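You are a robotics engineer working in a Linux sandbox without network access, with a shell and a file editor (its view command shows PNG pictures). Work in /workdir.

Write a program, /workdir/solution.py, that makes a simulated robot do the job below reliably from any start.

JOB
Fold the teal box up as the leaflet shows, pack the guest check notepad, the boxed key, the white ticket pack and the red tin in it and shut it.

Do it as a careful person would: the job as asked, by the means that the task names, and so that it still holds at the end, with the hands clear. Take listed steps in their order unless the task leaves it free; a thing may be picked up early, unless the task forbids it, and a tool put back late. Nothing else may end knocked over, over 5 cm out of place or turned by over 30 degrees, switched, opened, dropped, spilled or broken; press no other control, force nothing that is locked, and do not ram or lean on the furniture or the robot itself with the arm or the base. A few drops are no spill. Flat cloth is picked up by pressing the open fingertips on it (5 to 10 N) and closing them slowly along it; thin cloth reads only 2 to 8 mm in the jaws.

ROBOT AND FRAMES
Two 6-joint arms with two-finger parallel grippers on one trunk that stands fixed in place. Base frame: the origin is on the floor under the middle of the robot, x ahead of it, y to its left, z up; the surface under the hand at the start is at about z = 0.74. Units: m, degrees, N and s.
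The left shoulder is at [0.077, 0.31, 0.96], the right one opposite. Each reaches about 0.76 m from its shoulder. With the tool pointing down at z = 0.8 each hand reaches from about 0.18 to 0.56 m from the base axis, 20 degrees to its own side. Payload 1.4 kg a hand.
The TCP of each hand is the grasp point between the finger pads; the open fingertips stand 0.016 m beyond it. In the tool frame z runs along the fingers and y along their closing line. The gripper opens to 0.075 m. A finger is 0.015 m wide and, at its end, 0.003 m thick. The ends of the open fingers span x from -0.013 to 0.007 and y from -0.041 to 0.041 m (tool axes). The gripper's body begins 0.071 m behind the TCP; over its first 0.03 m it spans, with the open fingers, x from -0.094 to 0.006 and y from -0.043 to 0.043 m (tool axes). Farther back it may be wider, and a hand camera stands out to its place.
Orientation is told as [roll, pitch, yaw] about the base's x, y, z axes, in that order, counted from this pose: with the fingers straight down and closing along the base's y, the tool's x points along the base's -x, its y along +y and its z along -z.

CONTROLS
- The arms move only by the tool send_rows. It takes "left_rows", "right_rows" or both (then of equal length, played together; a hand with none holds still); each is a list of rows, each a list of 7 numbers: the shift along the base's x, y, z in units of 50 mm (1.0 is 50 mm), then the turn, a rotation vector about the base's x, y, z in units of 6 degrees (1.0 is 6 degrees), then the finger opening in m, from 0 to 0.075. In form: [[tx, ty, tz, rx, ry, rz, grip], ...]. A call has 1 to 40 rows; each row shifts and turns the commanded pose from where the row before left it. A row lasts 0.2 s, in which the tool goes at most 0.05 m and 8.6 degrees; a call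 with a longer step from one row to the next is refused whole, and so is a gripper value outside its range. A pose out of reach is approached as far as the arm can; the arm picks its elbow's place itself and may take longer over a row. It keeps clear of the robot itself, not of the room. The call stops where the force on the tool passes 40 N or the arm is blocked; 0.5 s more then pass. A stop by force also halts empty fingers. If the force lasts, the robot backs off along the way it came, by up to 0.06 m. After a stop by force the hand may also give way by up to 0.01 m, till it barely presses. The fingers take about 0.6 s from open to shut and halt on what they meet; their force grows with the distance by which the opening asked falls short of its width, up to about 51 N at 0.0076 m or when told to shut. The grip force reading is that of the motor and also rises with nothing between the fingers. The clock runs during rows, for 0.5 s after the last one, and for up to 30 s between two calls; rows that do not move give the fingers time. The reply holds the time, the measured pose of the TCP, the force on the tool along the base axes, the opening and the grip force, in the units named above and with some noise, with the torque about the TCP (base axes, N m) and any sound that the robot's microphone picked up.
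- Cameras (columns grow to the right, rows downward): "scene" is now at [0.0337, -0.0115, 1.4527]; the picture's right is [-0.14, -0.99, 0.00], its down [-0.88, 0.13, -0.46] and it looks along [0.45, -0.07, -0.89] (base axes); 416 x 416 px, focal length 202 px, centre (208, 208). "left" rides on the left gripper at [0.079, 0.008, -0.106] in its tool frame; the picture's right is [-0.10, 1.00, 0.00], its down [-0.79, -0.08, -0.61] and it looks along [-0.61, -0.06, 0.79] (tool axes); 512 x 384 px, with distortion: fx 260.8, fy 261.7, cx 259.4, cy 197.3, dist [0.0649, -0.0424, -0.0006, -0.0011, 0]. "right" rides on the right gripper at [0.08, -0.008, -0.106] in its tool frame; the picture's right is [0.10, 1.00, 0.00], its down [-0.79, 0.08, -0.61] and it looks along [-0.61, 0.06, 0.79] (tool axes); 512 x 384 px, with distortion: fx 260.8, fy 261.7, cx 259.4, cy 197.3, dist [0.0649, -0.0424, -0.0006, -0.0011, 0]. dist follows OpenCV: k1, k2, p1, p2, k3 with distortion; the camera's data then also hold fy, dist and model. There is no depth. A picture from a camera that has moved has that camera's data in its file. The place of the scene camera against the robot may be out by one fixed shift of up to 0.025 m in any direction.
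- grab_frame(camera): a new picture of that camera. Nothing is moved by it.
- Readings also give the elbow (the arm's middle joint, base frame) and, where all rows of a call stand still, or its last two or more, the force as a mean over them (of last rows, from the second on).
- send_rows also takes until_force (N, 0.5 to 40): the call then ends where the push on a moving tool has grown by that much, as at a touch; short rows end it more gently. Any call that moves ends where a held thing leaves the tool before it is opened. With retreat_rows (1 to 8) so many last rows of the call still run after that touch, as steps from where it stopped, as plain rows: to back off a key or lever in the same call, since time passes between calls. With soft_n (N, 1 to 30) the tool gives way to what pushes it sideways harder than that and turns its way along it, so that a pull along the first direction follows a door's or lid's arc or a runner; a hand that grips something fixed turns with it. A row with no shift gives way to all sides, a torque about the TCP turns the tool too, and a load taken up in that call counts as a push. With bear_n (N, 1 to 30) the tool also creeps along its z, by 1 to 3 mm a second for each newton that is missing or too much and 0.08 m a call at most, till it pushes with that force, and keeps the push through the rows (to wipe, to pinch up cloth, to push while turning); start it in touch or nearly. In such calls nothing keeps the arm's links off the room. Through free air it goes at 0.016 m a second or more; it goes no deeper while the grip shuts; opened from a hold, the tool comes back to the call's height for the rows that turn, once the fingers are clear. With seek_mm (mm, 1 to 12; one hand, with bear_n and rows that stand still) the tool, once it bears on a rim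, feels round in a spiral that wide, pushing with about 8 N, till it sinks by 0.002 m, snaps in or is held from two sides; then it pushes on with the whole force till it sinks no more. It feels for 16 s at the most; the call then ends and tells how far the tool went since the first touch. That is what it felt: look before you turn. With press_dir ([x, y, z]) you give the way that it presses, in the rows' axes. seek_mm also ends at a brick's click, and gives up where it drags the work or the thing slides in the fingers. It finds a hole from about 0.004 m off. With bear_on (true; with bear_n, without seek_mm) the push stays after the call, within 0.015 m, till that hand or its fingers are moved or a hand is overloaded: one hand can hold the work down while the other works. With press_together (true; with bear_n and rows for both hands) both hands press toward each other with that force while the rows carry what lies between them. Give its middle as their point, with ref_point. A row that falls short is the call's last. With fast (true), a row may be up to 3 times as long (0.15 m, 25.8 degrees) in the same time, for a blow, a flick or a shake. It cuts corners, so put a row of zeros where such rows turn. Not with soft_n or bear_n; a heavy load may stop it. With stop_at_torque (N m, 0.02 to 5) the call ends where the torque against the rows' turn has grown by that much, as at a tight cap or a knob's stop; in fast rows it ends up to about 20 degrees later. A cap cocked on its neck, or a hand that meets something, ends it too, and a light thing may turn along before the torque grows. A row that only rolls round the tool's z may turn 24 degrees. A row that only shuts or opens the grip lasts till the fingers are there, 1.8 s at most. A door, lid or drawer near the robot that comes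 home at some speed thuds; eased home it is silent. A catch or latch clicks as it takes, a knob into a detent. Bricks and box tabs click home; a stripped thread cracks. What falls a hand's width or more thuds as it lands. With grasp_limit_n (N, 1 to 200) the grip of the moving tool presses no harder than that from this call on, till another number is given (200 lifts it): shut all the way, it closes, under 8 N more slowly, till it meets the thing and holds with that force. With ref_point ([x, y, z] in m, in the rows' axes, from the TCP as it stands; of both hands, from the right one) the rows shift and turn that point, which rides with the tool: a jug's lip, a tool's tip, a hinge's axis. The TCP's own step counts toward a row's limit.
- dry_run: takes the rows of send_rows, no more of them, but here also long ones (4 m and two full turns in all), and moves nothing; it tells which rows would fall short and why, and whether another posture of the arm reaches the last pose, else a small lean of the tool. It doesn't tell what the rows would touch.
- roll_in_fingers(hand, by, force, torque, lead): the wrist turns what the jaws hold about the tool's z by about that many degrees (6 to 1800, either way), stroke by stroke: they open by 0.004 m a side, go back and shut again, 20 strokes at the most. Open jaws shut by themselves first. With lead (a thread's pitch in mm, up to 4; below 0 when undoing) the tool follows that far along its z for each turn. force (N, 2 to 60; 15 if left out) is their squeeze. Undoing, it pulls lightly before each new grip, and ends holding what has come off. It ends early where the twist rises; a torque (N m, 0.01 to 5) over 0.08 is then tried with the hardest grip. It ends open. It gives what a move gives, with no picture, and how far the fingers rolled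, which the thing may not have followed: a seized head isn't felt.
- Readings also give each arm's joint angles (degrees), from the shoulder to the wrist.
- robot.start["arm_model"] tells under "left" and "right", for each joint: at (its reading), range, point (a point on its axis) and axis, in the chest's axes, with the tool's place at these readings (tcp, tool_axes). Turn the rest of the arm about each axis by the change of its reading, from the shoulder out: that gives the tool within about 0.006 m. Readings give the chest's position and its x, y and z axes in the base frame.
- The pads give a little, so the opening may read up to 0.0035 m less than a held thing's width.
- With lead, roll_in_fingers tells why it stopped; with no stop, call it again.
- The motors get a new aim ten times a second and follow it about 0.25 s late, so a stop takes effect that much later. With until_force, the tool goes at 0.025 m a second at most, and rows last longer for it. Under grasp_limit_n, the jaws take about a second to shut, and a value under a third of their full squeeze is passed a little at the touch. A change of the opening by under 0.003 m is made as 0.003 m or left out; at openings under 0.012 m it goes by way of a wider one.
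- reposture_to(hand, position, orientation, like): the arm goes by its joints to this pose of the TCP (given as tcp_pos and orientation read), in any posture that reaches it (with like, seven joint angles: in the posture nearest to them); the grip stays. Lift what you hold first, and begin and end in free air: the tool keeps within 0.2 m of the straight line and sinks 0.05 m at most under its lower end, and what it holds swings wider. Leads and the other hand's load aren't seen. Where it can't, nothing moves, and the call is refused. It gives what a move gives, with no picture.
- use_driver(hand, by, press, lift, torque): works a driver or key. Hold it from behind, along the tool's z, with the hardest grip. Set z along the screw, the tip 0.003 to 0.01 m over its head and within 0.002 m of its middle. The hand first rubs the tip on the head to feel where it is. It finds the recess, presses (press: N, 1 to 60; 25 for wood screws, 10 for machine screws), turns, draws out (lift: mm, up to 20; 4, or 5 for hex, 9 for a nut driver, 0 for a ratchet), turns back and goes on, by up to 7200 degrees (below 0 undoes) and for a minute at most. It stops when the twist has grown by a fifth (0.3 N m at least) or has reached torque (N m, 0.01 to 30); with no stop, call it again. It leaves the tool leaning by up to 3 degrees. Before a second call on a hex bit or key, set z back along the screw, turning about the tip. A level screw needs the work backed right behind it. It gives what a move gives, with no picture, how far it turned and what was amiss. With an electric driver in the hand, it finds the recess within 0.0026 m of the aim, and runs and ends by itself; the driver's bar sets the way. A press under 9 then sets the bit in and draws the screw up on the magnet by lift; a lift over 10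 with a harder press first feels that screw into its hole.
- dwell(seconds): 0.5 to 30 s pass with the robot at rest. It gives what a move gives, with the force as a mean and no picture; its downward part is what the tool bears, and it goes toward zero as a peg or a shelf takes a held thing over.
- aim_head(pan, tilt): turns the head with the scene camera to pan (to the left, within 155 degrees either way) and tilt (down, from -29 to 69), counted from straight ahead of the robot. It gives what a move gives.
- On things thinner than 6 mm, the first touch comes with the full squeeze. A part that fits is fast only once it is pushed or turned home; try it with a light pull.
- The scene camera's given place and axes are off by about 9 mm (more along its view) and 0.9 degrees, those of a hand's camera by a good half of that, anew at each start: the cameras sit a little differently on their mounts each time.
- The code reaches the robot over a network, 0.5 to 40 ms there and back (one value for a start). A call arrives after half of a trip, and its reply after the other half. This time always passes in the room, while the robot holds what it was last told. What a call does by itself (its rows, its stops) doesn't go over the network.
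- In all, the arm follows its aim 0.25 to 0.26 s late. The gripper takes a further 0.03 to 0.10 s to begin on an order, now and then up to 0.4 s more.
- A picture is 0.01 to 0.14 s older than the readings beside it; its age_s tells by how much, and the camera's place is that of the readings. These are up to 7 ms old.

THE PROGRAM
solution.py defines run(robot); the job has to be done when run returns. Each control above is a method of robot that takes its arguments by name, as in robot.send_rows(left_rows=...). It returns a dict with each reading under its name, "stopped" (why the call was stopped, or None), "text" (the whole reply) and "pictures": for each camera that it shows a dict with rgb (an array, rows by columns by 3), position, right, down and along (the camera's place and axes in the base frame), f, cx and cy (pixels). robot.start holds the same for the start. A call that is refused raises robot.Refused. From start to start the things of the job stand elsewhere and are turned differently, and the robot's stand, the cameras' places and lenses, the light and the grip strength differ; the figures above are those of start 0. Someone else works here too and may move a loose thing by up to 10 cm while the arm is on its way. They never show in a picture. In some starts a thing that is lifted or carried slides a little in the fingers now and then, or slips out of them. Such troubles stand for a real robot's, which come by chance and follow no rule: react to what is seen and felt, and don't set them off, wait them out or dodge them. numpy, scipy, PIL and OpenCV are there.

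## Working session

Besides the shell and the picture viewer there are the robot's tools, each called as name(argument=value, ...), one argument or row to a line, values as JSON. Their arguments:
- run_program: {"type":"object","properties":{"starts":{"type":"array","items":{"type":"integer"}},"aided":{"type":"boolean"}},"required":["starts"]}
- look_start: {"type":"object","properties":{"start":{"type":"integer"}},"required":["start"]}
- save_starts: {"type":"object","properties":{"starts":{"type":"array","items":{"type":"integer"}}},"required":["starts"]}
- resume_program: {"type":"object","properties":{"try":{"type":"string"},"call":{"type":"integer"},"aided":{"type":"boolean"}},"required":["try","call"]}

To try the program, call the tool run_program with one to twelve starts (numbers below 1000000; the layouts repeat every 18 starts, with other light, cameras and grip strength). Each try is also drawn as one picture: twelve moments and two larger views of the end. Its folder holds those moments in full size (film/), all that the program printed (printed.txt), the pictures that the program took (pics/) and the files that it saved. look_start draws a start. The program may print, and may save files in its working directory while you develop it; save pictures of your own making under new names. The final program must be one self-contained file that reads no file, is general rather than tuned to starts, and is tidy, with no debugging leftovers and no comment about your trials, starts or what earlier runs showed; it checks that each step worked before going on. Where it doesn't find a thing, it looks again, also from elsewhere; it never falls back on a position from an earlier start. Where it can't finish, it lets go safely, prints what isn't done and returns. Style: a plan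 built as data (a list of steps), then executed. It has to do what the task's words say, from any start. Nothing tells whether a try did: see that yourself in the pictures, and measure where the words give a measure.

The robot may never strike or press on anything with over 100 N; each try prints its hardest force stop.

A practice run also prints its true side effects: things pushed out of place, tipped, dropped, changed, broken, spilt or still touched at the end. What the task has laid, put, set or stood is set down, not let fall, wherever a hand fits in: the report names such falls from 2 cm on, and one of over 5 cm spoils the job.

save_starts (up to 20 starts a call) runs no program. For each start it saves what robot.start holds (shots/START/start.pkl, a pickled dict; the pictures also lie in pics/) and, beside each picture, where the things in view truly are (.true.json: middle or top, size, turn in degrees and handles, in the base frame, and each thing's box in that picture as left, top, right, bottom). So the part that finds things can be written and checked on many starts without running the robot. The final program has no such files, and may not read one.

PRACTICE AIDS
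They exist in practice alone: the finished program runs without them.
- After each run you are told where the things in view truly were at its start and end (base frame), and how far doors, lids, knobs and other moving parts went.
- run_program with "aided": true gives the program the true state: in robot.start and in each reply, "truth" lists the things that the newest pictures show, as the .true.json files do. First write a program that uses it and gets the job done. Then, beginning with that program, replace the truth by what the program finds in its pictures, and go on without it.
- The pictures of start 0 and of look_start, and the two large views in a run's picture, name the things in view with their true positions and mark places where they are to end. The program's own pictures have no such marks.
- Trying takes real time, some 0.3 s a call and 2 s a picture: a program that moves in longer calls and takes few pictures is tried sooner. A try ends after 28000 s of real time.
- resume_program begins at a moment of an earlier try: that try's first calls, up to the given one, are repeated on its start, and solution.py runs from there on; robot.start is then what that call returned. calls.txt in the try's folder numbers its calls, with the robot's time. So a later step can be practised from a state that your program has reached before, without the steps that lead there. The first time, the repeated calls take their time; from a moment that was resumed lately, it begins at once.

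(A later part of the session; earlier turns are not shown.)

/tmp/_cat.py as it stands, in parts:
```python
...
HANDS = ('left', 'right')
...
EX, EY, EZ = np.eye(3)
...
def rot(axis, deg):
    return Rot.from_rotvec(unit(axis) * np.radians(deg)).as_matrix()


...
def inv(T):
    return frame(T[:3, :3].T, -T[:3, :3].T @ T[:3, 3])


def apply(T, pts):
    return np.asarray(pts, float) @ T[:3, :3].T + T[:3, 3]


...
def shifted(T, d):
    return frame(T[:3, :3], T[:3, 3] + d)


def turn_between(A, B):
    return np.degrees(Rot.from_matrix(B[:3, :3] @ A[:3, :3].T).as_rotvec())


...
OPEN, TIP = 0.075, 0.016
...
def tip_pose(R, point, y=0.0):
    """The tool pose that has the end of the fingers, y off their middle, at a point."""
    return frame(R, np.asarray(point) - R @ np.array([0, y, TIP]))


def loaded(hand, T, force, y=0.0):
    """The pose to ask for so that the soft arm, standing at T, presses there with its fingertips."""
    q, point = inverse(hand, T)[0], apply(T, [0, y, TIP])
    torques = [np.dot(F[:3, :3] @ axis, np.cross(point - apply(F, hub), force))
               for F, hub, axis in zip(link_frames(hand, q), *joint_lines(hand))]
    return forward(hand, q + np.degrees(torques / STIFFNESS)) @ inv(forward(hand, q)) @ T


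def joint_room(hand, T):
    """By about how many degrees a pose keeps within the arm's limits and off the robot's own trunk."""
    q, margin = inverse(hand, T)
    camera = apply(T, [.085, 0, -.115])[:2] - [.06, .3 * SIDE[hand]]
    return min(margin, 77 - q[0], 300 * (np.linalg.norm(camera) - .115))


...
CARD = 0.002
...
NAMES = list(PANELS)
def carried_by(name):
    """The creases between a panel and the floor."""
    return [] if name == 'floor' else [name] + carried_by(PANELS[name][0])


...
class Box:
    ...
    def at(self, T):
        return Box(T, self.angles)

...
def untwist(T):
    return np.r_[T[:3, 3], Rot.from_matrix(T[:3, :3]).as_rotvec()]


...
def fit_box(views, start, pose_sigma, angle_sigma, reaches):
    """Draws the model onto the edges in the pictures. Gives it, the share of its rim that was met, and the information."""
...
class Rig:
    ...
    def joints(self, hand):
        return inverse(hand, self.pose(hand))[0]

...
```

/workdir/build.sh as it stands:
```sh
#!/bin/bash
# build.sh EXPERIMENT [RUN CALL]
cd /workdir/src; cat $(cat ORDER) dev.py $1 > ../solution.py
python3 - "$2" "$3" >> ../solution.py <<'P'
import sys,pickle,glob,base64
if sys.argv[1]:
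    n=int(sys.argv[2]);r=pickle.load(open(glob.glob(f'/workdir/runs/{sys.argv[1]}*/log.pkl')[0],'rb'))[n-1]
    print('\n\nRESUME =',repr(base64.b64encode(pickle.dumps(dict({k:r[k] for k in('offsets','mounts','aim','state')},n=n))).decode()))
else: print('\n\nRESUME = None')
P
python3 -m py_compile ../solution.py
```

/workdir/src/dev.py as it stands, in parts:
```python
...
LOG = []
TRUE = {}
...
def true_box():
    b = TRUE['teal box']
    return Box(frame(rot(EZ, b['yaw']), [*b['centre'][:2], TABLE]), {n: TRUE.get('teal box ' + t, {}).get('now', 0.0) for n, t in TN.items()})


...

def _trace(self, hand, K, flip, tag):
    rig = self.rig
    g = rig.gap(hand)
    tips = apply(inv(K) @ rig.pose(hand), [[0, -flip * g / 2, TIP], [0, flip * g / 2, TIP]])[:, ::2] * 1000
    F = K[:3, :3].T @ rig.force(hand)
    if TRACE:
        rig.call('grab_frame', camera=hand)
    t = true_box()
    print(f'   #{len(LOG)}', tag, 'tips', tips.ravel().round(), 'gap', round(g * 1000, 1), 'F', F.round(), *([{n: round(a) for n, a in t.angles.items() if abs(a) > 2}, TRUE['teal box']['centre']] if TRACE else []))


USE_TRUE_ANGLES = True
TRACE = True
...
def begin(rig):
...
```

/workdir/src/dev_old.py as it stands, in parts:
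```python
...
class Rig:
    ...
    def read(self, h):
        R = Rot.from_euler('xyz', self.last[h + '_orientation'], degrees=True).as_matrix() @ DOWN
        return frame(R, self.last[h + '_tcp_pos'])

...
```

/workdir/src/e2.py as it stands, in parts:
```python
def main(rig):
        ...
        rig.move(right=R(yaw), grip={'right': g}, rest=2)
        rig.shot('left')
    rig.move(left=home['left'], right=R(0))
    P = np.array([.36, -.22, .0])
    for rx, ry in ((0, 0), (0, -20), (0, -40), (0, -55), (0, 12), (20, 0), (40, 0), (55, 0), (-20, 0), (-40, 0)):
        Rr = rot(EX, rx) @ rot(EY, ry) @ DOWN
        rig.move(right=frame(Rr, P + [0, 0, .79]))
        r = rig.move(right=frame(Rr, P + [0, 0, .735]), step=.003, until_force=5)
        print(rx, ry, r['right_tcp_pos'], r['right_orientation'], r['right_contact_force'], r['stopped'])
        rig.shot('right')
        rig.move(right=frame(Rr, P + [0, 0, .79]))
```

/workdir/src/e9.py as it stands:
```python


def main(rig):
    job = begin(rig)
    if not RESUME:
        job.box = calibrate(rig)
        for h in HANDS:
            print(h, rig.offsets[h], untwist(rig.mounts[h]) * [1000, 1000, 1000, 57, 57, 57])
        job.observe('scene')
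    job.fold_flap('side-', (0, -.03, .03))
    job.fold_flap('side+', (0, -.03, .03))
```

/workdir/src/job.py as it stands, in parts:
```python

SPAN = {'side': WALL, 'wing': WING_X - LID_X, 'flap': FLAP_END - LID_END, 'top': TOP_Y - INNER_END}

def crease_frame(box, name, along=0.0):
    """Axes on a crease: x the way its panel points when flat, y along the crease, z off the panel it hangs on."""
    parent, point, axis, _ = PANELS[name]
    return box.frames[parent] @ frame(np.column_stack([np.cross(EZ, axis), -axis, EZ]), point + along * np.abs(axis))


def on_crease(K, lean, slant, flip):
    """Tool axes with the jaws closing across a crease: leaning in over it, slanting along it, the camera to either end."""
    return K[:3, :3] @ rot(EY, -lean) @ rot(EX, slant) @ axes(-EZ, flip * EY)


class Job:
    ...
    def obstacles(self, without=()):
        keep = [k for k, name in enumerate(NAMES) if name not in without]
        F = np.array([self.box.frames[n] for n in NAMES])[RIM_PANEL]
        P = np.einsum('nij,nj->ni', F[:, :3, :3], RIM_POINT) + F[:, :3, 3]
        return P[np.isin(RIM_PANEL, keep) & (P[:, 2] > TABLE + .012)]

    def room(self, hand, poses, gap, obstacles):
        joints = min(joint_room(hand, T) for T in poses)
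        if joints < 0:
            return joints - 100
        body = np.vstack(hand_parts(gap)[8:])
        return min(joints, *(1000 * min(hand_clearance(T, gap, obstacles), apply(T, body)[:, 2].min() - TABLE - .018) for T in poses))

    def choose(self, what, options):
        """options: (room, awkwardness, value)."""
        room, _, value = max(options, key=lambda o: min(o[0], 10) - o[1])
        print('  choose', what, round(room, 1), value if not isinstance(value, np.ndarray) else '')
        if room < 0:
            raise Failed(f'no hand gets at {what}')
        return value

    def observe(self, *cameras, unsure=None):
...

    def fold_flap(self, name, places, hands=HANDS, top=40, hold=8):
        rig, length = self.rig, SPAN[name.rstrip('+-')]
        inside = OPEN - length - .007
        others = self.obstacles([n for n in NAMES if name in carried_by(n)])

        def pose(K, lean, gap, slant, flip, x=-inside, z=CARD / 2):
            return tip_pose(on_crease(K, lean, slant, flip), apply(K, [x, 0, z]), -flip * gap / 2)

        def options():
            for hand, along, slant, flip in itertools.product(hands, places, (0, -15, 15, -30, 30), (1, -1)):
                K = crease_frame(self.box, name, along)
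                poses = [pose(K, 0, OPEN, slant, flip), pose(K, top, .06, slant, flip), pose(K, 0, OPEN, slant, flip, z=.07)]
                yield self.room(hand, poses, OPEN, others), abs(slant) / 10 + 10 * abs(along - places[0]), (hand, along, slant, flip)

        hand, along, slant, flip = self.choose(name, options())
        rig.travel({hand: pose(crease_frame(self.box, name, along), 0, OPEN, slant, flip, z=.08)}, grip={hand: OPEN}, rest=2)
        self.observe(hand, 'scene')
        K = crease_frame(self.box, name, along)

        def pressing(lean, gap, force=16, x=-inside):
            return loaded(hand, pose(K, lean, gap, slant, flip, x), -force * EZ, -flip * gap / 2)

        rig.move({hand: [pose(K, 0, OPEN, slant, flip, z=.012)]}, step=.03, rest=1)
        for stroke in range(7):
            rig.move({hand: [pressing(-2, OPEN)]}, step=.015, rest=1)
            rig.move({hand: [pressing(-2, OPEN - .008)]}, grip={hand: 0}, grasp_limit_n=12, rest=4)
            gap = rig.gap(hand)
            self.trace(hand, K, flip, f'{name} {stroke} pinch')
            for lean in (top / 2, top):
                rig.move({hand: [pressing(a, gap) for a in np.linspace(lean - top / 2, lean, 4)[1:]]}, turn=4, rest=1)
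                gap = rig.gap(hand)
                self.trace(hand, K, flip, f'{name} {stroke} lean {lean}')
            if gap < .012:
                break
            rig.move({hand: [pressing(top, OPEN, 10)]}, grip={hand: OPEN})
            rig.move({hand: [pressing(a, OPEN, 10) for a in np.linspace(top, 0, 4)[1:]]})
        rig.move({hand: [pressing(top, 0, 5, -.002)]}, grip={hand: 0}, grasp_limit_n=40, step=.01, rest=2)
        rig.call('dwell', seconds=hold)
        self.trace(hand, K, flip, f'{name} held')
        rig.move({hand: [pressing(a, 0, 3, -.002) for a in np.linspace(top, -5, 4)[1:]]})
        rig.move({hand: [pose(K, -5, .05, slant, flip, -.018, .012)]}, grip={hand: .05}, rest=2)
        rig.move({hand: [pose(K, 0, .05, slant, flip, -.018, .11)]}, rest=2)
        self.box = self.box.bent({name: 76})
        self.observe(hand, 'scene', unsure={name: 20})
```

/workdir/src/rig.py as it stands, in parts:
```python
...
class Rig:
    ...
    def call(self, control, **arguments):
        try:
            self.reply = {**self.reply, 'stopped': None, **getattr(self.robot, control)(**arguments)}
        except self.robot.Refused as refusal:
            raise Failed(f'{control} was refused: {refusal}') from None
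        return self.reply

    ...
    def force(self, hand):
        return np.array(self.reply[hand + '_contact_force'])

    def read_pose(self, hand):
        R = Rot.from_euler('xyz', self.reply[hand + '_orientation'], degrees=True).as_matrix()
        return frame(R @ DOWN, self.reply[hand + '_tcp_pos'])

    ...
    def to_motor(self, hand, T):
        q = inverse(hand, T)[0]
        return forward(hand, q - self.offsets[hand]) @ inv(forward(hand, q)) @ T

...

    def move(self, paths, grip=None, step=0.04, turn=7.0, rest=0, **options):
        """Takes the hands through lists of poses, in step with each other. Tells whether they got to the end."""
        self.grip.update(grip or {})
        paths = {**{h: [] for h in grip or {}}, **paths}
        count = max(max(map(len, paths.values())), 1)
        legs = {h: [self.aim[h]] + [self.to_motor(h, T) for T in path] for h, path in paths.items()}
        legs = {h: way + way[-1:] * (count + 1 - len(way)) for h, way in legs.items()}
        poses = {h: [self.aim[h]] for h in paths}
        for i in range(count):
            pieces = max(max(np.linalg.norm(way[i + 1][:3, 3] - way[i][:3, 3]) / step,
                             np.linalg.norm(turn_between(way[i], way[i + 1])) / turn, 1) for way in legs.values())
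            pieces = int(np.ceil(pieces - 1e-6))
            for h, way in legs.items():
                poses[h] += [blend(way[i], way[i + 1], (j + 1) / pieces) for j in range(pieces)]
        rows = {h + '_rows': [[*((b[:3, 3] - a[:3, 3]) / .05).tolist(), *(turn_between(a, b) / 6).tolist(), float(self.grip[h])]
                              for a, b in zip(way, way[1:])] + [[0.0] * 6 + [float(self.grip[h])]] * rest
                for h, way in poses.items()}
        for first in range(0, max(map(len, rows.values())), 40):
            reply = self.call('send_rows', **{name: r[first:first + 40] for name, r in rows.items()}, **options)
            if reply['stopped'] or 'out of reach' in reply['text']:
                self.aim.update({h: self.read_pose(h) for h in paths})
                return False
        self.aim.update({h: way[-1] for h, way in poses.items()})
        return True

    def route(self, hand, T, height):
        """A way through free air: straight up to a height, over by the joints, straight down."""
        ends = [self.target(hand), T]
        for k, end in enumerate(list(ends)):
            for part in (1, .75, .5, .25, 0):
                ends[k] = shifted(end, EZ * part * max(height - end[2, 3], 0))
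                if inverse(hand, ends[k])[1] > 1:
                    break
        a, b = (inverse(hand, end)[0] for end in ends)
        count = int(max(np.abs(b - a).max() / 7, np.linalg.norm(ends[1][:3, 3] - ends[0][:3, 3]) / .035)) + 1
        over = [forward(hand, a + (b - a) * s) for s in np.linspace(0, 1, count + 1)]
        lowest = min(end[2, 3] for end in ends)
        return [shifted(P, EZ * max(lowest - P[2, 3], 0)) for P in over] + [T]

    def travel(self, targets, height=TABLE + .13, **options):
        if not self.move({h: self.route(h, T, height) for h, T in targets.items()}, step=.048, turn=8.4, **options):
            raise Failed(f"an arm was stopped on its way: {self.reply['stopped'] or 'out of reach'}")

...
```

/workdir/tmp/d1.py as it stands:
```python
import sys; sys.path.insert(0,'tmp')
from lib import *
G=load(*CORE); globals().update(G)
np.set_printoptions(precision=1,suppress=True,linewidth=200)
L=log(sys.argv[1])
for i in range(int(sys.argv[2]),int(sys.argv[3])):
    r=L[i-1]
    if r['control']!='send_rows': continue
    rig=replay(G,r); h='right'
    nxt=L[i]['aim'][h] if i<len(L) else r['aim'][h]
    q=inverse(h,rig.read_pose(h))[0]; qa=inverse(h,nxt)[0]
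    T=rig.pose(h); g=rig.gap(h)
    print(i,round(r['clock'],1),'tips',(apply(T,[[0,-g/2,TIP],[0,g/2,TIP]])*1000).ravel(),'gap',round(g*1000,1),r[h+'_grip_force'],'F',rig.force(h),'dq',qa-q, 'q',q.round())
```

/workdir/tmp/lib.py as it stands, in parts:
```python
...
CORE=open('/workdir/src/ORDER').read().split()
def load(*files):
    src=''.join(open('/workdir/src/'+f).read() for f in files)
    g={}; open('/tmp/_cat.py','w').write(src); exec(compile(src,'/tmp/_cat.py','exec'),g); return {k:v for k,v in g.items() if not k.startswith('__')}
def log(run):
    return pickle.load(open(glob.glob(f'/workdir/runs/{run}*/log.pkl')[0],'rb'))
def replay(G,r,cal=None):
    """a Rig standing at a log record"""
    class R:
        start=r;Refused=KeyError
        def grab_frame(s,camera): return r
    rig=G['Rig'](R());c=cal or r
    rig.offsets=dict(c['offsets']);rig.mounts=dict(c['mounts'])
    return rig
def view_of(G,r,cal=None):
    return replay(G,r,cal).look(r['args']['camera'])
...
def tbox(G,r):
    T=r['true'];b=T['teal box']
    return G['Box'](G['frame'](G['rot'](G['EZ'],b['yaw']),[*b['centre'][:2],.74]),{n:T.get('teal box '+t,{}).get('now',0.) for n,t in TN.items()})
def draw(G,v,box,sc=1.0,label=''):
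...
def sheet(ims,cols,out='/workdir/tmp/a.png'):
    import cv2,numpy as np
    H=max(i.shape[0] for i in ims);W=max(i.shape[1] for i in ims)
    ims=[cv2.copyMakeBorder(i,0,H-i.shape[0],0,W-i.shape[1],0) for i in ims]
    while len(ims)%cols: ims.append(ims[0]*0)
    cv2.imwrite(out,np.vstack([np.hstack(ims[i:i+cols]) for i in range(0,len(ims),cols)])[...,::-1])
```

```bash
cd /workdir && python3 - <<'P'
import re
s=open('src/rig.py').read()
old=s[s.index("    def move(self"):s.index("    def route(")]
new='''    def move(self, paths, grip=None, step=0.04, turn=7.0, rest=0, **options):
        """Takes the hands through lists of poses, in step with each other. Tells whether they got to the end.

        A hand's grip is one opening, or one for each of its poses."""
        paths = {**{h: [] for h in grip or {}}, **paths}
        count = max(max(map(len, paths.values())), 1)
        legs = {h: [self.aim[h]] + [self.to_motor(h, T) for T in path] for h, path in paths.items()}
        legs = {h: way + way[-1:] * (count + 1 - len(way)) for h, way in legs.items()}
        grips = {h: np.broadcast_to({**self.grip, **(grip or {})}[h], count) for h in paths}
        rows = {h: [] for h in paths}
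        for i in range(count):
            pieces = max(max(np.linalg.norm(way[i + 1][:3, 3] - way[i][:3, 3]) / step,
                             np.linalg.norm(turn_between(way[i], way[i + 1])) / turn, 1) for way in legs.values())
            pieces = int(np.ceil(pieces - 1e-6))
            for h, way in legs.items():
                row = np.r_[(way[i + 1][:3, 3] - way[i][:3, 3]) / .05, turn_between(way[i], way[i + 1]) / 6] / pieces
                rows[h] += [[*row.tolist(), float(grips[h][i])]] * pieces
        for h in paths:
            self.grip[h] = float(grips[h][-1])
            rows[h] += [[0.0] * 6 + [self.grip[h]]] * rest
        for first in range(0, max(map(len, rows.values())), 40):
            reply = self.call('send_rows', **{h + '_rows': r[first:first + 40] for h, r in rows.items()}, **options)
            if reply['stopped'] or 'out of reach' in reply['text']:
                self.aim.update({h: self.read_pose(h) for h in paths})
                return False
        self.aim.update({h: way[-1] for h, way in legs.items()})
        return True

'''
s=s.replace(old,new); open('src/rig.py','w').write(s)

s=open('src/job.py').read()
old=s[s.index("    def fold_flap("):]
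new='''    def fold_flap(self, name, places, hands=HANDS, top=40, hold=8):
        rig, length = self.rig, SPAN[name.rstrip('+-')]
        inside, wide = .007, min(OPEN, length + .014)
        others = self.obstacles([n for n in NAMES if name in carried_by(n)])

        def pose(K, lean, gap, slant, flip, x=-inside, z=CARD / 2):
            return tip_pose(on_crease(K, lean, slant, flip), apply(K, [x, 0, z]), -flip * gap / 2)

        def options():
            for hand, along, slant, flip in itertools.product(hands, places, (0, -15, 15, -30, 30), (1, -1)):
                K = crease_frame(self.box, name, along)
                poses = [pose(K, 0, OPEN, slant, flip), pose(K, top, .06, slant, flip), pose(K, 0, OPEN, slant, flip, z=.07)]
                yield self.room(hand, poses, OPEN, others), abs(slant) / 10 + 10 * abs(along - places[0]), (hand, along, slant, flip)

        hand, along, slant, flip = self.choose(name, options())
        rig.travel({hand: pose(crease_frame(self.box, name, along), 0, wide, slant, flip, z=.08)}, grip={hand: wide}, rest=2)
        self.observe(hand, 'scene')
        K = crease_frame(self.box, name, along)

        def pressing(lean, gap, force, x=-inside, z=CARD / 2):
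            return loaded(hand, pose(K, lean, gap, slant, flip, x, z), -force * EZ, -flip * gap / 2)

        def inner_tip():
            return apply(inv(K) @ rig.pose(hand), [0, -flip * rig.gap(hand) / 2, TIP])[0]

        rig.move({hand: [pose(K, -2, wide, slant, flip, z=.012), pose(K, -2, wide, slant, flip)]}, step=.03, rest=1)
        self.trace(hand, K, flip, f'{name} touch', False)
        rig.move({hand: [pressing(-3, wide, PRESS)]}, step=.02, rest=1)
        self.trace(hand, K, flip, f'{name} press', False)
        bent = 0
        for stroke in range(2):
            rig.move({hand: [pressing(-3, length + inside, PRESS)]}, grip={hand: 0}, grasp_limit_n=PINCH, rest=4)
            gap, x = rig.gap(hand), inner_tip()
            self.trace(hand, K, flip, f'{name} {stroke} pinch', False)
            rig.move({hand: [pressing(a, gap, PRESS, x) for a in np.linspace(0, 35, 8)]}, turn=7, rest=1)
            self.trace(hand, K, flip, f'{name} {stroke} leant')
            if rig.gap(hand) > .035:
                bent = max(.6 * (bent + 40) - 10, bent)
            x = inner_tip()
            rig.move({hand: [pressing(a, OPEN, 12, x) for a in np.linspace(35, -2, 6)]}, grip={hand: OPEN}, rest=1)
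            self.trace(hand, K, flip, f'{name} {stroke} back')
        depth = length * np.sin(np.radians(bent)) + .001
        gaps = np.array([length - .006, .04, .03, .022, .015, .009, .004, 0])

        def climbing(gap, lean=0, force=5):
            angle = np.arctan2(depth, gap) + np.radians(lean)
            R = on_crease(K, lean, slant, flip)
            edge = apply(K, length * np.array([np.cos(angle), 0, np.sin(angle)]))
            return loaded(hand, tip_pose(R, edge - depth * K[:3, :3] @ rot(EY, -lean) @ EZ, flip * gap / 2), -force * EZ)

        rig.move({hand: [climbing(gaps[0], force=8)]}, grip={hand: gaps[0]}, grasp_limit_n=200, rest=2)
        self.trace(hand, K, flip, f'{name} catch')
        rig.move({hand: [climbing(g) for g in gaps[1:]]}, grip={hand: gaps[1:]}, rest=2)
        self.trace(hand, K, flip, f'{name} climbed')
        rig.move({hand: [climbing(0, a) for a in np.linspace(0, top, 7)[1:]]}, rest=1)
        rig.call('dwell', seconds=hold)
        self.trace(hand, K, flip, f'{name} held')
        rig.move({hand: [climbing(0, a, 2) for a in np.linspace(top, -10, 7)[1:]]})
        rig.move({hand: [climbing(0, -10, 0)]}, grip={hand: .04}, rest=2)
        rig.move({hand: [shifted(climbing(0, -5, 0), .08 * EZ)]}, rest=2)
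        self.box = self.box.bent({name: 76})
        self.observe(hand, 'scene', unsure={name: 20})
'''
s=s.replace(old,new).replace("SPAN = {","PRESS, PINCH = 24, 13\nSPAN = {"); open('src/job.py','w').write(s)

s=open('src/dev.py').read()
old=s[s.index("def _trace("):s.index("USE_TRUE_ANGLES = True")]
new='''def _trace(self, hand, K, flip, tag, look=True):
    rig = self.rig
    g = rig.gap(hand)
    tips = apply(inv(K) @ rig.pose(hand), [[0, -flip * g / 2, TIP], [0, flip * g / 2, TIP]])[:, ::2] * 1000
    F = K[:3, :3].T @ rig.force(hand)
    if TRACE and look:
        rig.call('grab_frame', camera=hand)
    t = true_box()
    print(f'   #{len(LOG)}', tag, tips.ravel().round().astype(int), 'gap', round(g * 1000, 1), rig.reply[hand + '_grip_force'], 'F', F.round().astype(int),
          *([{n: round(a) for n, a in t.angles.items() if abs(a - self.box.angles[n]) > 2}, TRUE['teal box']['centre'][:2]] if TRACE and look else []))


'''
s=s.replace(old,new); open('src/dev.py','w').write(s)
P
./build.sh e9.py 014 36
```

```text
(no output)
```

resume_program(
  try="014_start0",
  call=36,
  aided=true,
)

```text
start 0: the program ran to its end; ended at 154 s after 54 calls; force stops 0; side effects: none; picture: runs/016_start0/film.png
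truly, at the start (base frame, m): teal box middle [0.442, -0.293, 0.741], turned -3.0 degrees; guest check notepad middle [0.525, 0.176, 0.748], turned 109.0 degrees; teal box inside top [0.442, -0.292, 0.742], turned -3.0 degrees; boxed key middle [0.41, 0.143, 0.748], turned -101.0 degrees; white ticket pack middle [0.635, 0.149, 0.748], turned 20.0 degrees; red tin middle [0.408, 0.257, 0.748], turned 173.0 degrees; teal box left back ear middle [0.318, -0.186, 0.741], turned to 0.0 degrees (shut 90.0, open 0.0); teal box left lid wing middle [0.332, -0.084, 0.741], turned to 0.0 degrees (shut 90.0, open 0.0); teal box left side middle [0.313, -0.288, 0.741], turned to 0.0 degrees (shut 90.0, open 0.0); teal box back wall middle [0.446, -0.191, 0.741], turned to -0.0 degrees (shut 90.0, open 0.0); teal box lid middle [0.451, -0.093, 0.741], turned to 0.0 degrees (shut 90.0, open 0.0); teal box left front ear middle [0.309, -0.389, 0.741], turned to -0.0 degrees (shut 90.0, open 0.0); teal box lid flap middle [0.455, 0.001, 0.741], turned to -0.0 degrees (shut 90.0, open 0.0); teal box front wall middle [0.437, -0.396, 0.741], turned to -0.0 degrees (shut 90.0, open 0.0); teal box right back ear middle [0.575, -0.198, 0.741], turned to 0.0 degrees (shut 90.0, open 0.0); teal box right lid wing middle [0.57, -0.095, 0.741], turned to 0.0 degrees (shut 90.0, open 0.0)
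truly, at the end (base frame, m): teal box middle [0.437, -0.286, 0.741], turned -5.0 degrees; guest check notepad middle [0.525, 0.176, 0.748], turned 109.0 degrees; teal box inside top [0.437, -0.285, 0.742], turned -5.0 degrees; boxed key middle [0.41, 0.143, 0.748], turned -101.0 degrees; white ticket pack middle [0.635, 0.149, 0.748], turned 20.0 degrees; red tin middle [0.408, 0.257, 0.748], turned 173.0 degrees; teal box right side middle [0.539, -0.295, 0.769], turned to 87.1 degrees (shut 90.0, open 0.0); teal box right back ear middle [0.548, -0.194, 0.768], turned to -1.1 degrees (shut 90.0, open 0.0); teal box right front ear middle [0.53, -0.397, 0.768], turned to -1.1 degrees (shut 90.0, open 0.0); teal box back wall middle [0.446, -0.184, 0.741], turned to -0.0 degrees (shut 90.0, open 0.0); teal box front wall middle [0.427, -0.388, 0.741], turned to -0.0 degrees (shut 90.0, open 0.0); teal box wall top middle [0.425, -0.418, 0.741], turned to 0.0 degrees (shut 90.0, open 0.0); teal box right lid wing middle [0.574, -0.093, 0.741], turned to 0.1 degrees (shut 90.0, open 0.0); teal box inner wall middle [0.422, -0.447, 0.741], turned to 0.0 degrees (shut 90.0, open 0.0); teal box left side middle [0.329, -0.276, 0.768], turned to 74.2 degrees (shut 90.0, open 0.0); teal box lid middle [0.455, -0.086, 0.741], turned to 0.0 degrees (shut 90.0, open 0.0)
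truly, parts that move: teal box left back ear turns from 90 (shut) to 0 (open) degrees: 0 at the start, 0 to 0.2 on the way, 0.1 at the end; teal box left lid wing turns from 90 (shut) to 0 (open) degrees: 0 at the start, 0 to 0.1 on the way, 0.1 at the end; teal box left side turns from 90 (shut) to 0 (open) degrees: 0 at the start, 0 to 128.9 on the way, 74.2 at the end; teal box back wall turns from 90 (shut) to 0 (open) degrees: -0 at the start, -0 to 0.2 on the way, -0 at the end; teal box lid turns from 90 (shut) to 0 (open) degrees: 0 at the start, -0.2 to 0 on the way, 0 at the end; teal box left front ear turns from 90 (shut) to 0 (open) degrees: -0 at the start, -0 to -0 on the way, 0 at the end; teal box lid flap turns from 90 (shut) to 0 (open) degrees: -0 at the start, -0 to -0 on the way, -0 at the end; teal box front wall turns from 90 (shut) to 0 (open) degrees: -0 at the start, -0 to 0.3 on the way, -0 at the end
}
   #40 side- touch [-9  3 60  0] gap 69.1 0.1 F [1 1 1]
   #41 side- press [-1 -2 68 -3] gap 69.1 0.0 F [ 0 -1 25]
   #42 side- 0 pinch [-2 -1 64 -4] gap 66.0 13.8 F [ 2 -1 23]
   #44 side- 0 leant [-4  2 43 34] gap 56.1 6.2 F [ 1  1 24] {'side-': 39} [0.443, -0.294]
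   #46 side- 0 back [ 1  1 76  0] gap 75.0 0.1 F [ 0  1 14] {'side-': 15} [0.445, -0.294]
   #47 side- 1 pinch [ 8 -1 63 -2] gap 55.2 6.7 F [-1 -1 25]
   #49 side- 1 leant [ 1  2 43 30] gap 50.5 8.1 F [ 1  0 24] {'side-': 51} [0.443, -0.294]
   #51 side- 1 back [ 5  1 79  0] gap 74.4 0.0 F [ 0  2 14] {'side-': 19} [0.443, -0.294]
   #53 side- catch [ 3  1 53  2] gap 50.2 8.4 F [2 1 9] {'side-': 21} [0.443, -0.294]
   #55 side- climbed [-4 35 -3 35] gap 1.2 51.3 F [0 1 4] {'side-': 89} [0.449, -0.293]
   #58 side- held [-27  29 -26  30] gap 1.2 50.4 F [-1  0  6] {'side-': 129} [0.449, -0.294]
  see #63 [ 0.449 -0.295] -3.1 share 0.84 err [ 1.9 -0.1 -1.   0.  -0.1  0. ] {'side-': (77, 76)}
  choose side+ 7.8 ('right', 0.03, 15, 1)
  see #66 [ 0.453 -0.294] -2.7 share 0.75 err [ 5.2  0.4 -2.3 -0.2 -0.1  0.4] {'side-': (75, 76)}
   #67 side+ touch [-6  8 63  5] gap 69.1 0.0 F [-7  0  3]
   #68 side+ press [-9  3 59  0] gap 68.2 0.1 F [-5 -2 25]
   #69 side+ 0 pinch [ 1  2 56  1] gap 54.2 9.7 F [-2 -1 23]
   #71 side+ 0 leant [-9 -4 36 23] gap 52.4 7.8 F [-2 -1 28] {'side+': 36} [0.449, -0.292]
   #73 side+ 0 back [-13  -7  62 -12] gap 75.0 0.1 F [ 4 -2  8] {'side+': 12} [0.449, -0.292]
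   #74 side+ 1 pinch [ 4  2 57  1] gap 52.4 10.7 F [-1 -1 24]
  ! 75 ['fold_flap', 'main', 'run'] stopped in row 9 (right hand): the arm was blocked (hand on something outside); the commanded pose is now the measured one []
   #76 side+ 1 leant [ 3  8 43 35] gap 48.0 0.2 F [ 1 -1  1] {'side+': 17} [0.452, -0.292]
  ! 77 ['fold_flap', 'main', 'run'] None ["right hand out of reach, approached as far as the arm can: row 7 (row 7: the arm can't take that pose from this posture; short by 0.004 m and 2.0 degr"]
   #78 side+ 1 back [-10  -7  64 -11] gap 75.0 0.0 F [ 0 -1 13] {'side+': 14} [0.452, -0.292]
   #80 side+ catch [ 8  3 60  3] gap 51.8 13.5 F [-3 -1 23] {'side+': 17} [0.455, -0.293]
   #82 side+ climbed [19 38 27 38] gap 8.1 40.8 F [ 0 -1 20] {'side+': 66} [0.452, -0.292]
   #85 side+ held [ 5 21  7 23] gap 2.8 15.4 F [-4  0 13] {'side+': 147, 'front ear+': -14, 'back ear+': -14} [0.494, -0.293]
  see #90 [ 0.443 -0.288] -5.3 share 0.75 err [ 3.   0.7 -1.7 -0.2 -0.2 -0.2] {'side-': (76, 74), 'side+': (77, 87)}
```

```bash
cd /workdir && python3 tmp/d1.py 016 66 90 | cut -c1-200; python3 - <<'P'
import sys; sys.path.insert(0,'tmp')
from lib import *
L=log('016')
for i in (72,75,77):
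    print(i,L[i-1]['right_joint angles'],L[i-1]['right_tcp_pos'],L[i-1]['text'][:700].replace('\n',' | '))
P
```

```text
67 118.4 tips [ 549.  -269.9  746.3  618.  -273.4  743.9] gap 69.1 0.0 F [-6.5  0.8  2.6] dq [ 0.1  0.   1.5 -1.5 -0.1 -0.2] q [-7. 81. 27. 76. 74. 84.]
68 120.4 tips [ 545.5 -276.3  741.8  613.6 -275.7  739. ] gap 68.2 0.1 F [-5.1 -1.8 25.3] dq [ 0.1  6.7  7.  -9.8 10.2  2.5] q [-7. 87. 15. 83. 75. 80.]
69 122.0 tips [ 556.  -276.7  740.8  610.2 -278.1  739.3] gap 54.2 9.7 F [-2.2 -0.4 23.5] dq [ 0.1  7.6  5.4 -7.3  9.9  0.6] q [-7. 82. 25. 77. 75. 82.]
70 124.3 tips [ 546.1 -274.3  734.3  590.5 -275.7  762. ] gap 52.4 7.8 F [-1.8 -0.9 28.1] dq [ 0.3  8.2  5.  10.9  9.6 -3.2] q [ -8.  48. 103.  -0.  72.  83.]
72 126.8 tips [ 541.6 -272.7  731.3  616.3 -276.5  726.5] gap 75.0 0.1 F [ 4.1 -1.7  8.1] dq [ 0.3  0.6  6.5 -6.7  5.3 -0.5] q [-7. 86. 21. 79. 74. 84.]
74 128.9 tips [ 559.  -276.6  741.1  611.3 -279.3  739.4] gap 52.4 10.7 F [-1.1 -0.7 23.6] dq [ 0.3  6.7  7.  -8.  10.5 -0.7] q [-7. 83. 24. 78. 75. 84.]
75 131.8 tips [ 557.9 -272.9  746.8  597.6 -275.1  773.7] gap 48.0 0.2 F [ 0.5 -1.1  1.3] dq [0. 0. 0. 0. 0. 0.] q [ -9.  47. 103.  -1.  70.  83.]
77 133.8 tips [ 544.4 -272.9  731.8  619.2 -276.8  727.5] gap 75.0 0.0 F [-0.5 -1.4 13.1] dq [0. 0. 0. 0. 0. 0.] q [-7. 87. 18. 81. 75. 84.]
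79 135.2 tips [ 562.7 -275.8  741.3  614.4 -278.1  742.1] gap 51.8 13.5 F [-3.  -0.7 23.3] dq [-0.   1.1  6.1 -2.4  2.   0. ] q [-7. 77. 36. 69. 75. 84.]
81 138.1 tips [ 573.8 -275.8  776.3  581.9 -276.3  777.1] gap 8.1 40.8 F [ 0.  -1.2 19.8] dq [-0.1  2.3  1.4  4.1  0.8 -0.5] q [-7. 63. 57. 58. 75. 84.]
83 140.1 tips [ 561.9 -274.4  762.5  563.4 -274.4  764.2] gap 2.2 12.3 F [-3.4  0.1 12. ] dq [-0.3 -3.1  1.8 17.   0.6 -0.9] q [ -8.  45. 121. -32.  71.  83.]
86 151.4 tips [ 586.1 -272.4  768.   588.3 -272.5  768. ] gap 2.2 11.2 F [-0.7  1.2 12.4] dq [-0.1  3.3 -4.5 10.5  0.6  0.8] q [-7. 83. 18. 83. 74. 83.]
87 152.6 tips [ 552.  -280.2  746.2  592.2 -281.5  742.7] gap 40.3 0.4 F [ 2.1 -1.2  7.7] dq [-0.2 -0.  -3.8  8.9 -4.1  0.6] q [-7. 85. 18. 85. 78. 83.]
88 154.1 tips [ 520.8 -280.9  797.9  560.8 -282.1  793.5] gap 40.3 0.1 F [-4.2  0.7 -1.8] dq [ -0.3   8.  -27.   18.1  -5.7   0.6] q [-7. 66. 45. 78. 79. 83.]
72 [-7.3, 85.4, 0.0, 22.1, 78.8, 74.1, 83.8] [0.5729, -0.2775, 0.7449] clock: 126.8 | left_tcp_pos: [0.2363, 0.4447, 1.003] | left_orientation: [-1.4, 1.5, 30.1] | left_contact_force: [0.2, 0.3, 0.5] | left_wrist_torque: [0.0, 0.02, 0.0] | left_finger_gap: 0.075 | left_grip_force: 0.1 | left_joint angles: [-38.6, 1.5, 0.0, 98.2, 82.0, 88.8, -8.5] | left_elbow: [0.081, 0.3169, 1.2238] | right_tcp_pos: [0.5729, -0.2775, 0.7449] | right_orientation: [-4.8, 16.5, -92.7] | right_contact_force: [4.1, -1.7, 8.1] | right_wrist_torque: [0.03, 0.35, -0.04] | right_finger_gap: 0.075 | right_grip_force: 0.1 | right_joint angles: [-7.3, 85.4, 0.0, 22.1, 78.8, 74.1, 83.8] | right_elbow: [0.341, -0.336, 0.9809] | right joints allow a turn about the tool's z of: [30.0, 0.0] | chest position: [-0.0003, 0.0, 0.960
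75 [-8.6, 47.4, 0.0, 102.9, -1.4, 70.0, 83.5] [0.5639, -0.2769, 0.7691] clock: 131.8 | left_tcp_pos: [0.2362, 0.4447, 1.0031] | left_orientation: [-1.4, 1.5, 30.0] | left_contact_force: [-0.3, 0.0, 0.0] | left_wrist_torque: [0.01, -0.01, 0.03] | left_finger_gap: 0.075 | left_grip_force: 0.1 | left_joint angles: [-38.6, 1.5, 0.0, 98.2, 82.0, 88.8, -8.5] | left_elbow: [0.081, 0.3169, 1.2238] | right_tcp_pos: [0.5639, -0.2769, 0.7691] | right_orientation: [34.2, 13.4, -82.3] | right_contact_force: [0.5, -1.1, 1.3] | right_wrist_torque: [0.19, -0.28, -0.13] | right_finger_gap: 0.048 | right_grip_force: 0.2 | right_joint angles: [-8.6, 47.4, 0.0, 102.9, -1.4, 70.0, 83.5] | right_elbow: [0.272, -0.3318, 1.1391] | right joints allow a turn about the tool's z of: [30.0, -210.0] | chest position: [-0.0002,
77 [-7.1, 88.6, 0.0, 15.1, 82.2, 74.8, 84.0] [0.5754, -0.2775, 0.7455] clock: 133.8 | left_tcp_pos: [0.2362, 0.4447, 1.0031] | left_orientation: [-1.4, 1.5, 30.0] | left_contact_force: [0.0, 0.2, -0.2] | left_wrist_torque: [0.0, -0.02, 0.0] | left_finger_gap: 0.075 | left_grip_force: 0.0 | left_joint angles: [-38.6, 1.5, 0.0, 98.1, 82.0, 88.8, -8.5] | left_elbow: [0.081, 0.3169, 1.2238] | right_tcp_pos: [0.5754, -0.2775, 0.7455] | right_orientation: [-4.4, 15.7, -92.5] | right_contact_force: [-0.5, -1.4, 13.1] | right_wrist_torque: [0.02, 0.43, -0.05] | right_finger_gap: 0.075 | right_grip_force: 0.0 | right_joint angles: [-7.1, 88.6, 0.0, 15.1, 82.2, 74.8, 84.0] | right_elbow: [0.3421, -0.3351, 0.9658] | right hand out of reach, approached as far as the arm can: row 7 (row 7: the arm can't tak
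```

View /workdir/runs/016_start0/film.png

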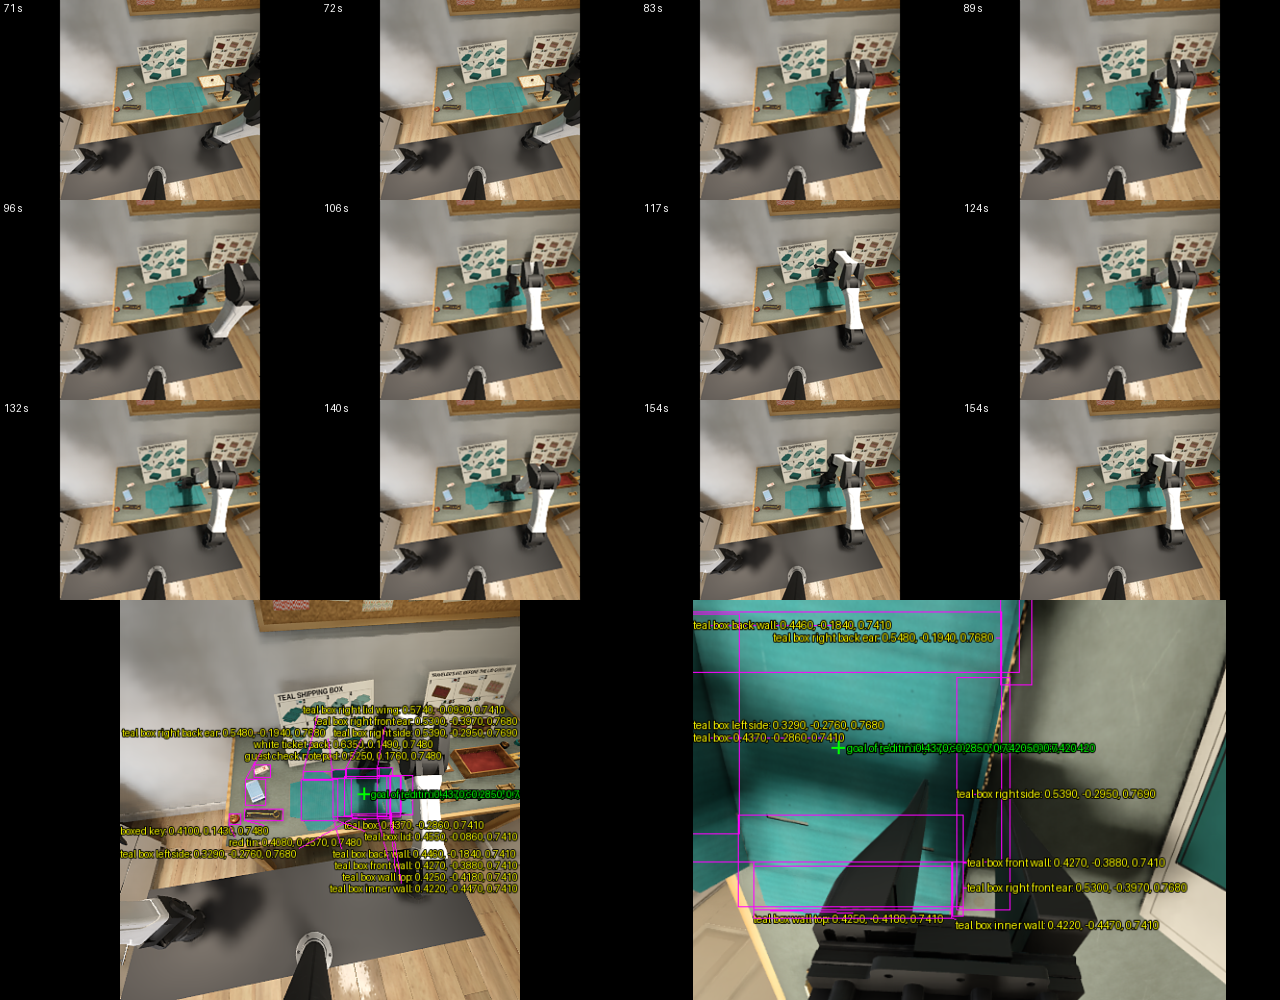

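```bash
cd /workdir && cat > tmp/d2.py <<'P'
import sys; sys.path.insert(0,'tmp')
from lib import *
G=load(*CORE); globals().update(G)
np.set_printoptions(precision=1,suppress=True,linewidth=200)
L=log('016'); ims=[]
sh=L[38]['shift']
for i in (44,46,49,51,65,71,73,76,78,80):
    r=L[i-1]; v=view_of(G,r); t=tbox(G,r); t=t.at(sh@t.T)
    b,share,info=fit_box([v],t,(.02,.02,.02,3,3,3),{n:3 for n in NAMES[1:] if 'side' in n},(20,14,10,7,5,4,3,3))
    rig=replay(G,r); T=rig.pose('right'); g=rig.gap('right')
    tips=apply(T,[[0,-g/2,TIP],[0,g/2,TIP]])
    print(i,round(share,2),'read',(apply(inv(t.T),tips)*1000).ravel(),'seen',(apply(inv(b.T),tips)*1000).ravel(),np.degrees(untwist(inv(t.T)@b.T)[3:]),rig.force('right'))
    ims.append(draw(G,v,b,.8,str(i)))
sheet(ims[4:],3)
P
python3 tmp/d2.py
```

```text
44 0.42 read [-142.8   -0.7   32.9  -96.2   -0.9    1.6] seen [-144.9    1.2   36.5  -98.4    0.7    5.1] [-0.2 -0.   0.6] [-0.7 -1.  24. ]
46 0.42 read [-178.3    1.3   -0.9 -103.3    0.3   -0.2] seen [-177.4    0.1    1.2 -102.4   -0.     1.8] [ 0.1 -0.1 -0.7] [-0.5 -0.5 13.7]
49 0.42 read [-142.7    1.4   28.8 -100.5    0.3    1.2] seen [-144.4    0.4   33.5 -102.5   -0.1    5.4] [-0.3 -0.7 -0.5] [-1.  -0.1 24.3]
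51 0.45 read [-178.8    1.6   -0.9 -104.4    0.5   -0. ] seen [-177.8   -0.1    1.8 -103.4   -0.1    2.3] [-0.1 -0.3 -0.9] [-0.1 -1.7 13.9]
65 0.89 read [ 96.3  29.5  80.8 165.4  29.6  80.8] seen [ 90.5  28.8  78.5 159.6  28.8  79. ] [0.7 0.4 0.1] [ 4.7 -0.5  0.8]
71 0.18 read [ 93.4  25.3  -5.7 137.8  26.3  22.2] seen [ 97.2  24.8  -6.  141.6  25.1  21.8] [-0.9  0.   0.4] [-1.8 -0.9 28.1]
73 0.72 read [ 88.8  26.7  -8.6 163.6  26.9 -13.3] seen [ 99.2  24.9   0.4 174.   26.   -4. ] [-0.8  0.2 -0.6] [ 4.1 -1.7  8.1]
76 0.9 read [102.   27.2   6.9 141.7  27.2  33.8] seen [102.4  25.8   8.  142.3  25.6  34.8] [-0.  -0.2  0.3] [ 0.5 -1.1  1.3]
78 0.0 read [ 88.6  26.5  -8.2 163.4  26.7 -12.4] seen [ 88.6  26.5  -8.2 163.4  26.7 -12.4] [0. 0. 0.] [-0.5 -1.4 13.1]
80 0.68 read [103.9  25.4   1.4 155.7  25.9   2.3] seen [ 99.9  23.9   2.4 151.7  24.1   3.3] [-0.2  0.1  0.3] [-3.  -0.7 23.3]
```

View /workdir/tmp/a.png

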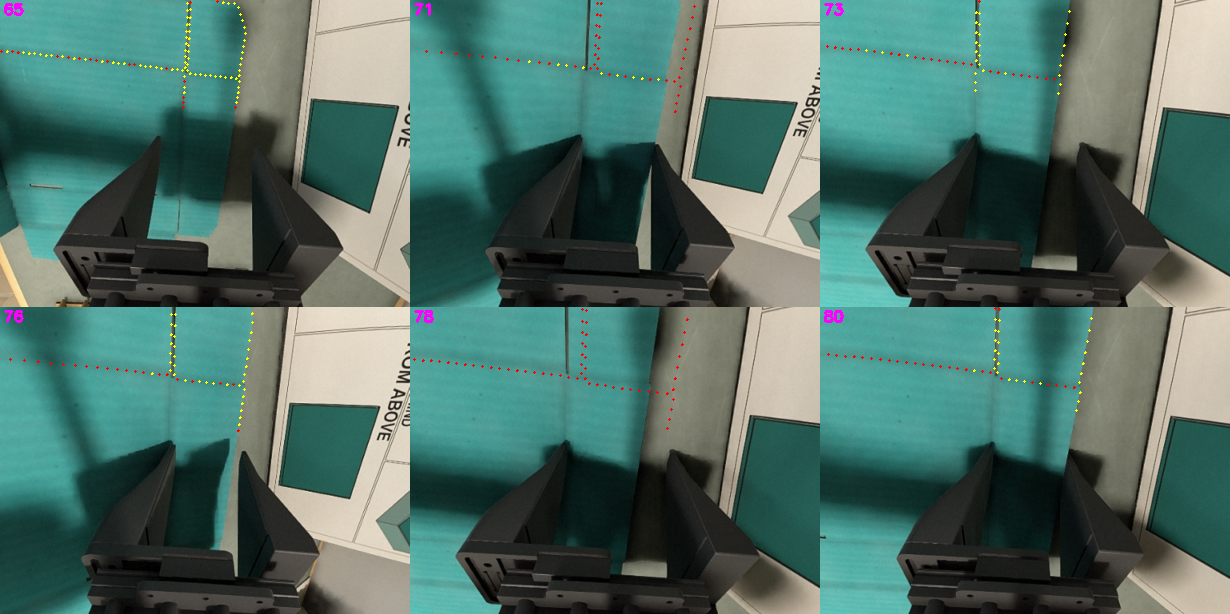

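```bash
cd /workdir && cat > src/e10.py <<'P'


def main(rig):
    job = begin(rig)
    hand = 'right'
    for name, along, flip in (('top', -.02, 1), ('wing-', .215, -1)):
        length = SPAN[name.rstrip('+-')]
        inside, wide = .012, min(OPEN, length + .018)
        K = crease_frame(job.box, name, along)
        flip = max((1, -1), key=lambda f: joint_room(hand, tip_pose(on_crease(K, 0, 0, f), K[:3, 3])))
        def pose(lean, gap, z=CARD / 2):
            return tip_pose(on_crease(K, lean, 0, flip), apply(K, [-inside, 0, z]), -flip * gap / 2)
        rig.travel({hand: pose(0, wide, .06)}, grip={hand: wide}, rest=2)
        print(name, rig.joints(hand).round())
        for press, pinch, lean in ((24, 13, -3), (24, 13, -1), (24, 9, -1), (32, 13, -1), (16, 9, -1), (32, 17, -1)):
            rig.move({hand: [pose(0, wide, .06)]}, grip={hand: wide}, rest=2)
            job.observe(hand)
            K = crease_frame(job.box, name, along)
            rig.move({hand: [pose(-1.5, wide, .012), pose(-1.5, wide, 0)]}, step=.03, rest=1)
            job.trace(hand, K, flip, 'touch', False)
            rig.move({hand: [loaded(hand, pose(lean, wide), -press * EZ, -flip * wide / 2)]}, step=.02, rest=1)
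            job.trace(hand, K, flip, f'press {press} {lean}', False)
            rig.move({hand: [loaded(hand, pose(lean, length + inside), -press * EZ, -flip * (length + inside) / 2)]}, grip={hand: 0}, grasp_limit_n=pinch, rest=4)
            job.trace(hand, K, flip, f'pinch {pinch}', False)
            rig.move({hand: [pose(-1.5, wide)]}, grip={hand: wide}, rest=1)
P
./build.sh e10.py 014 36
```

```text
(no output)
```

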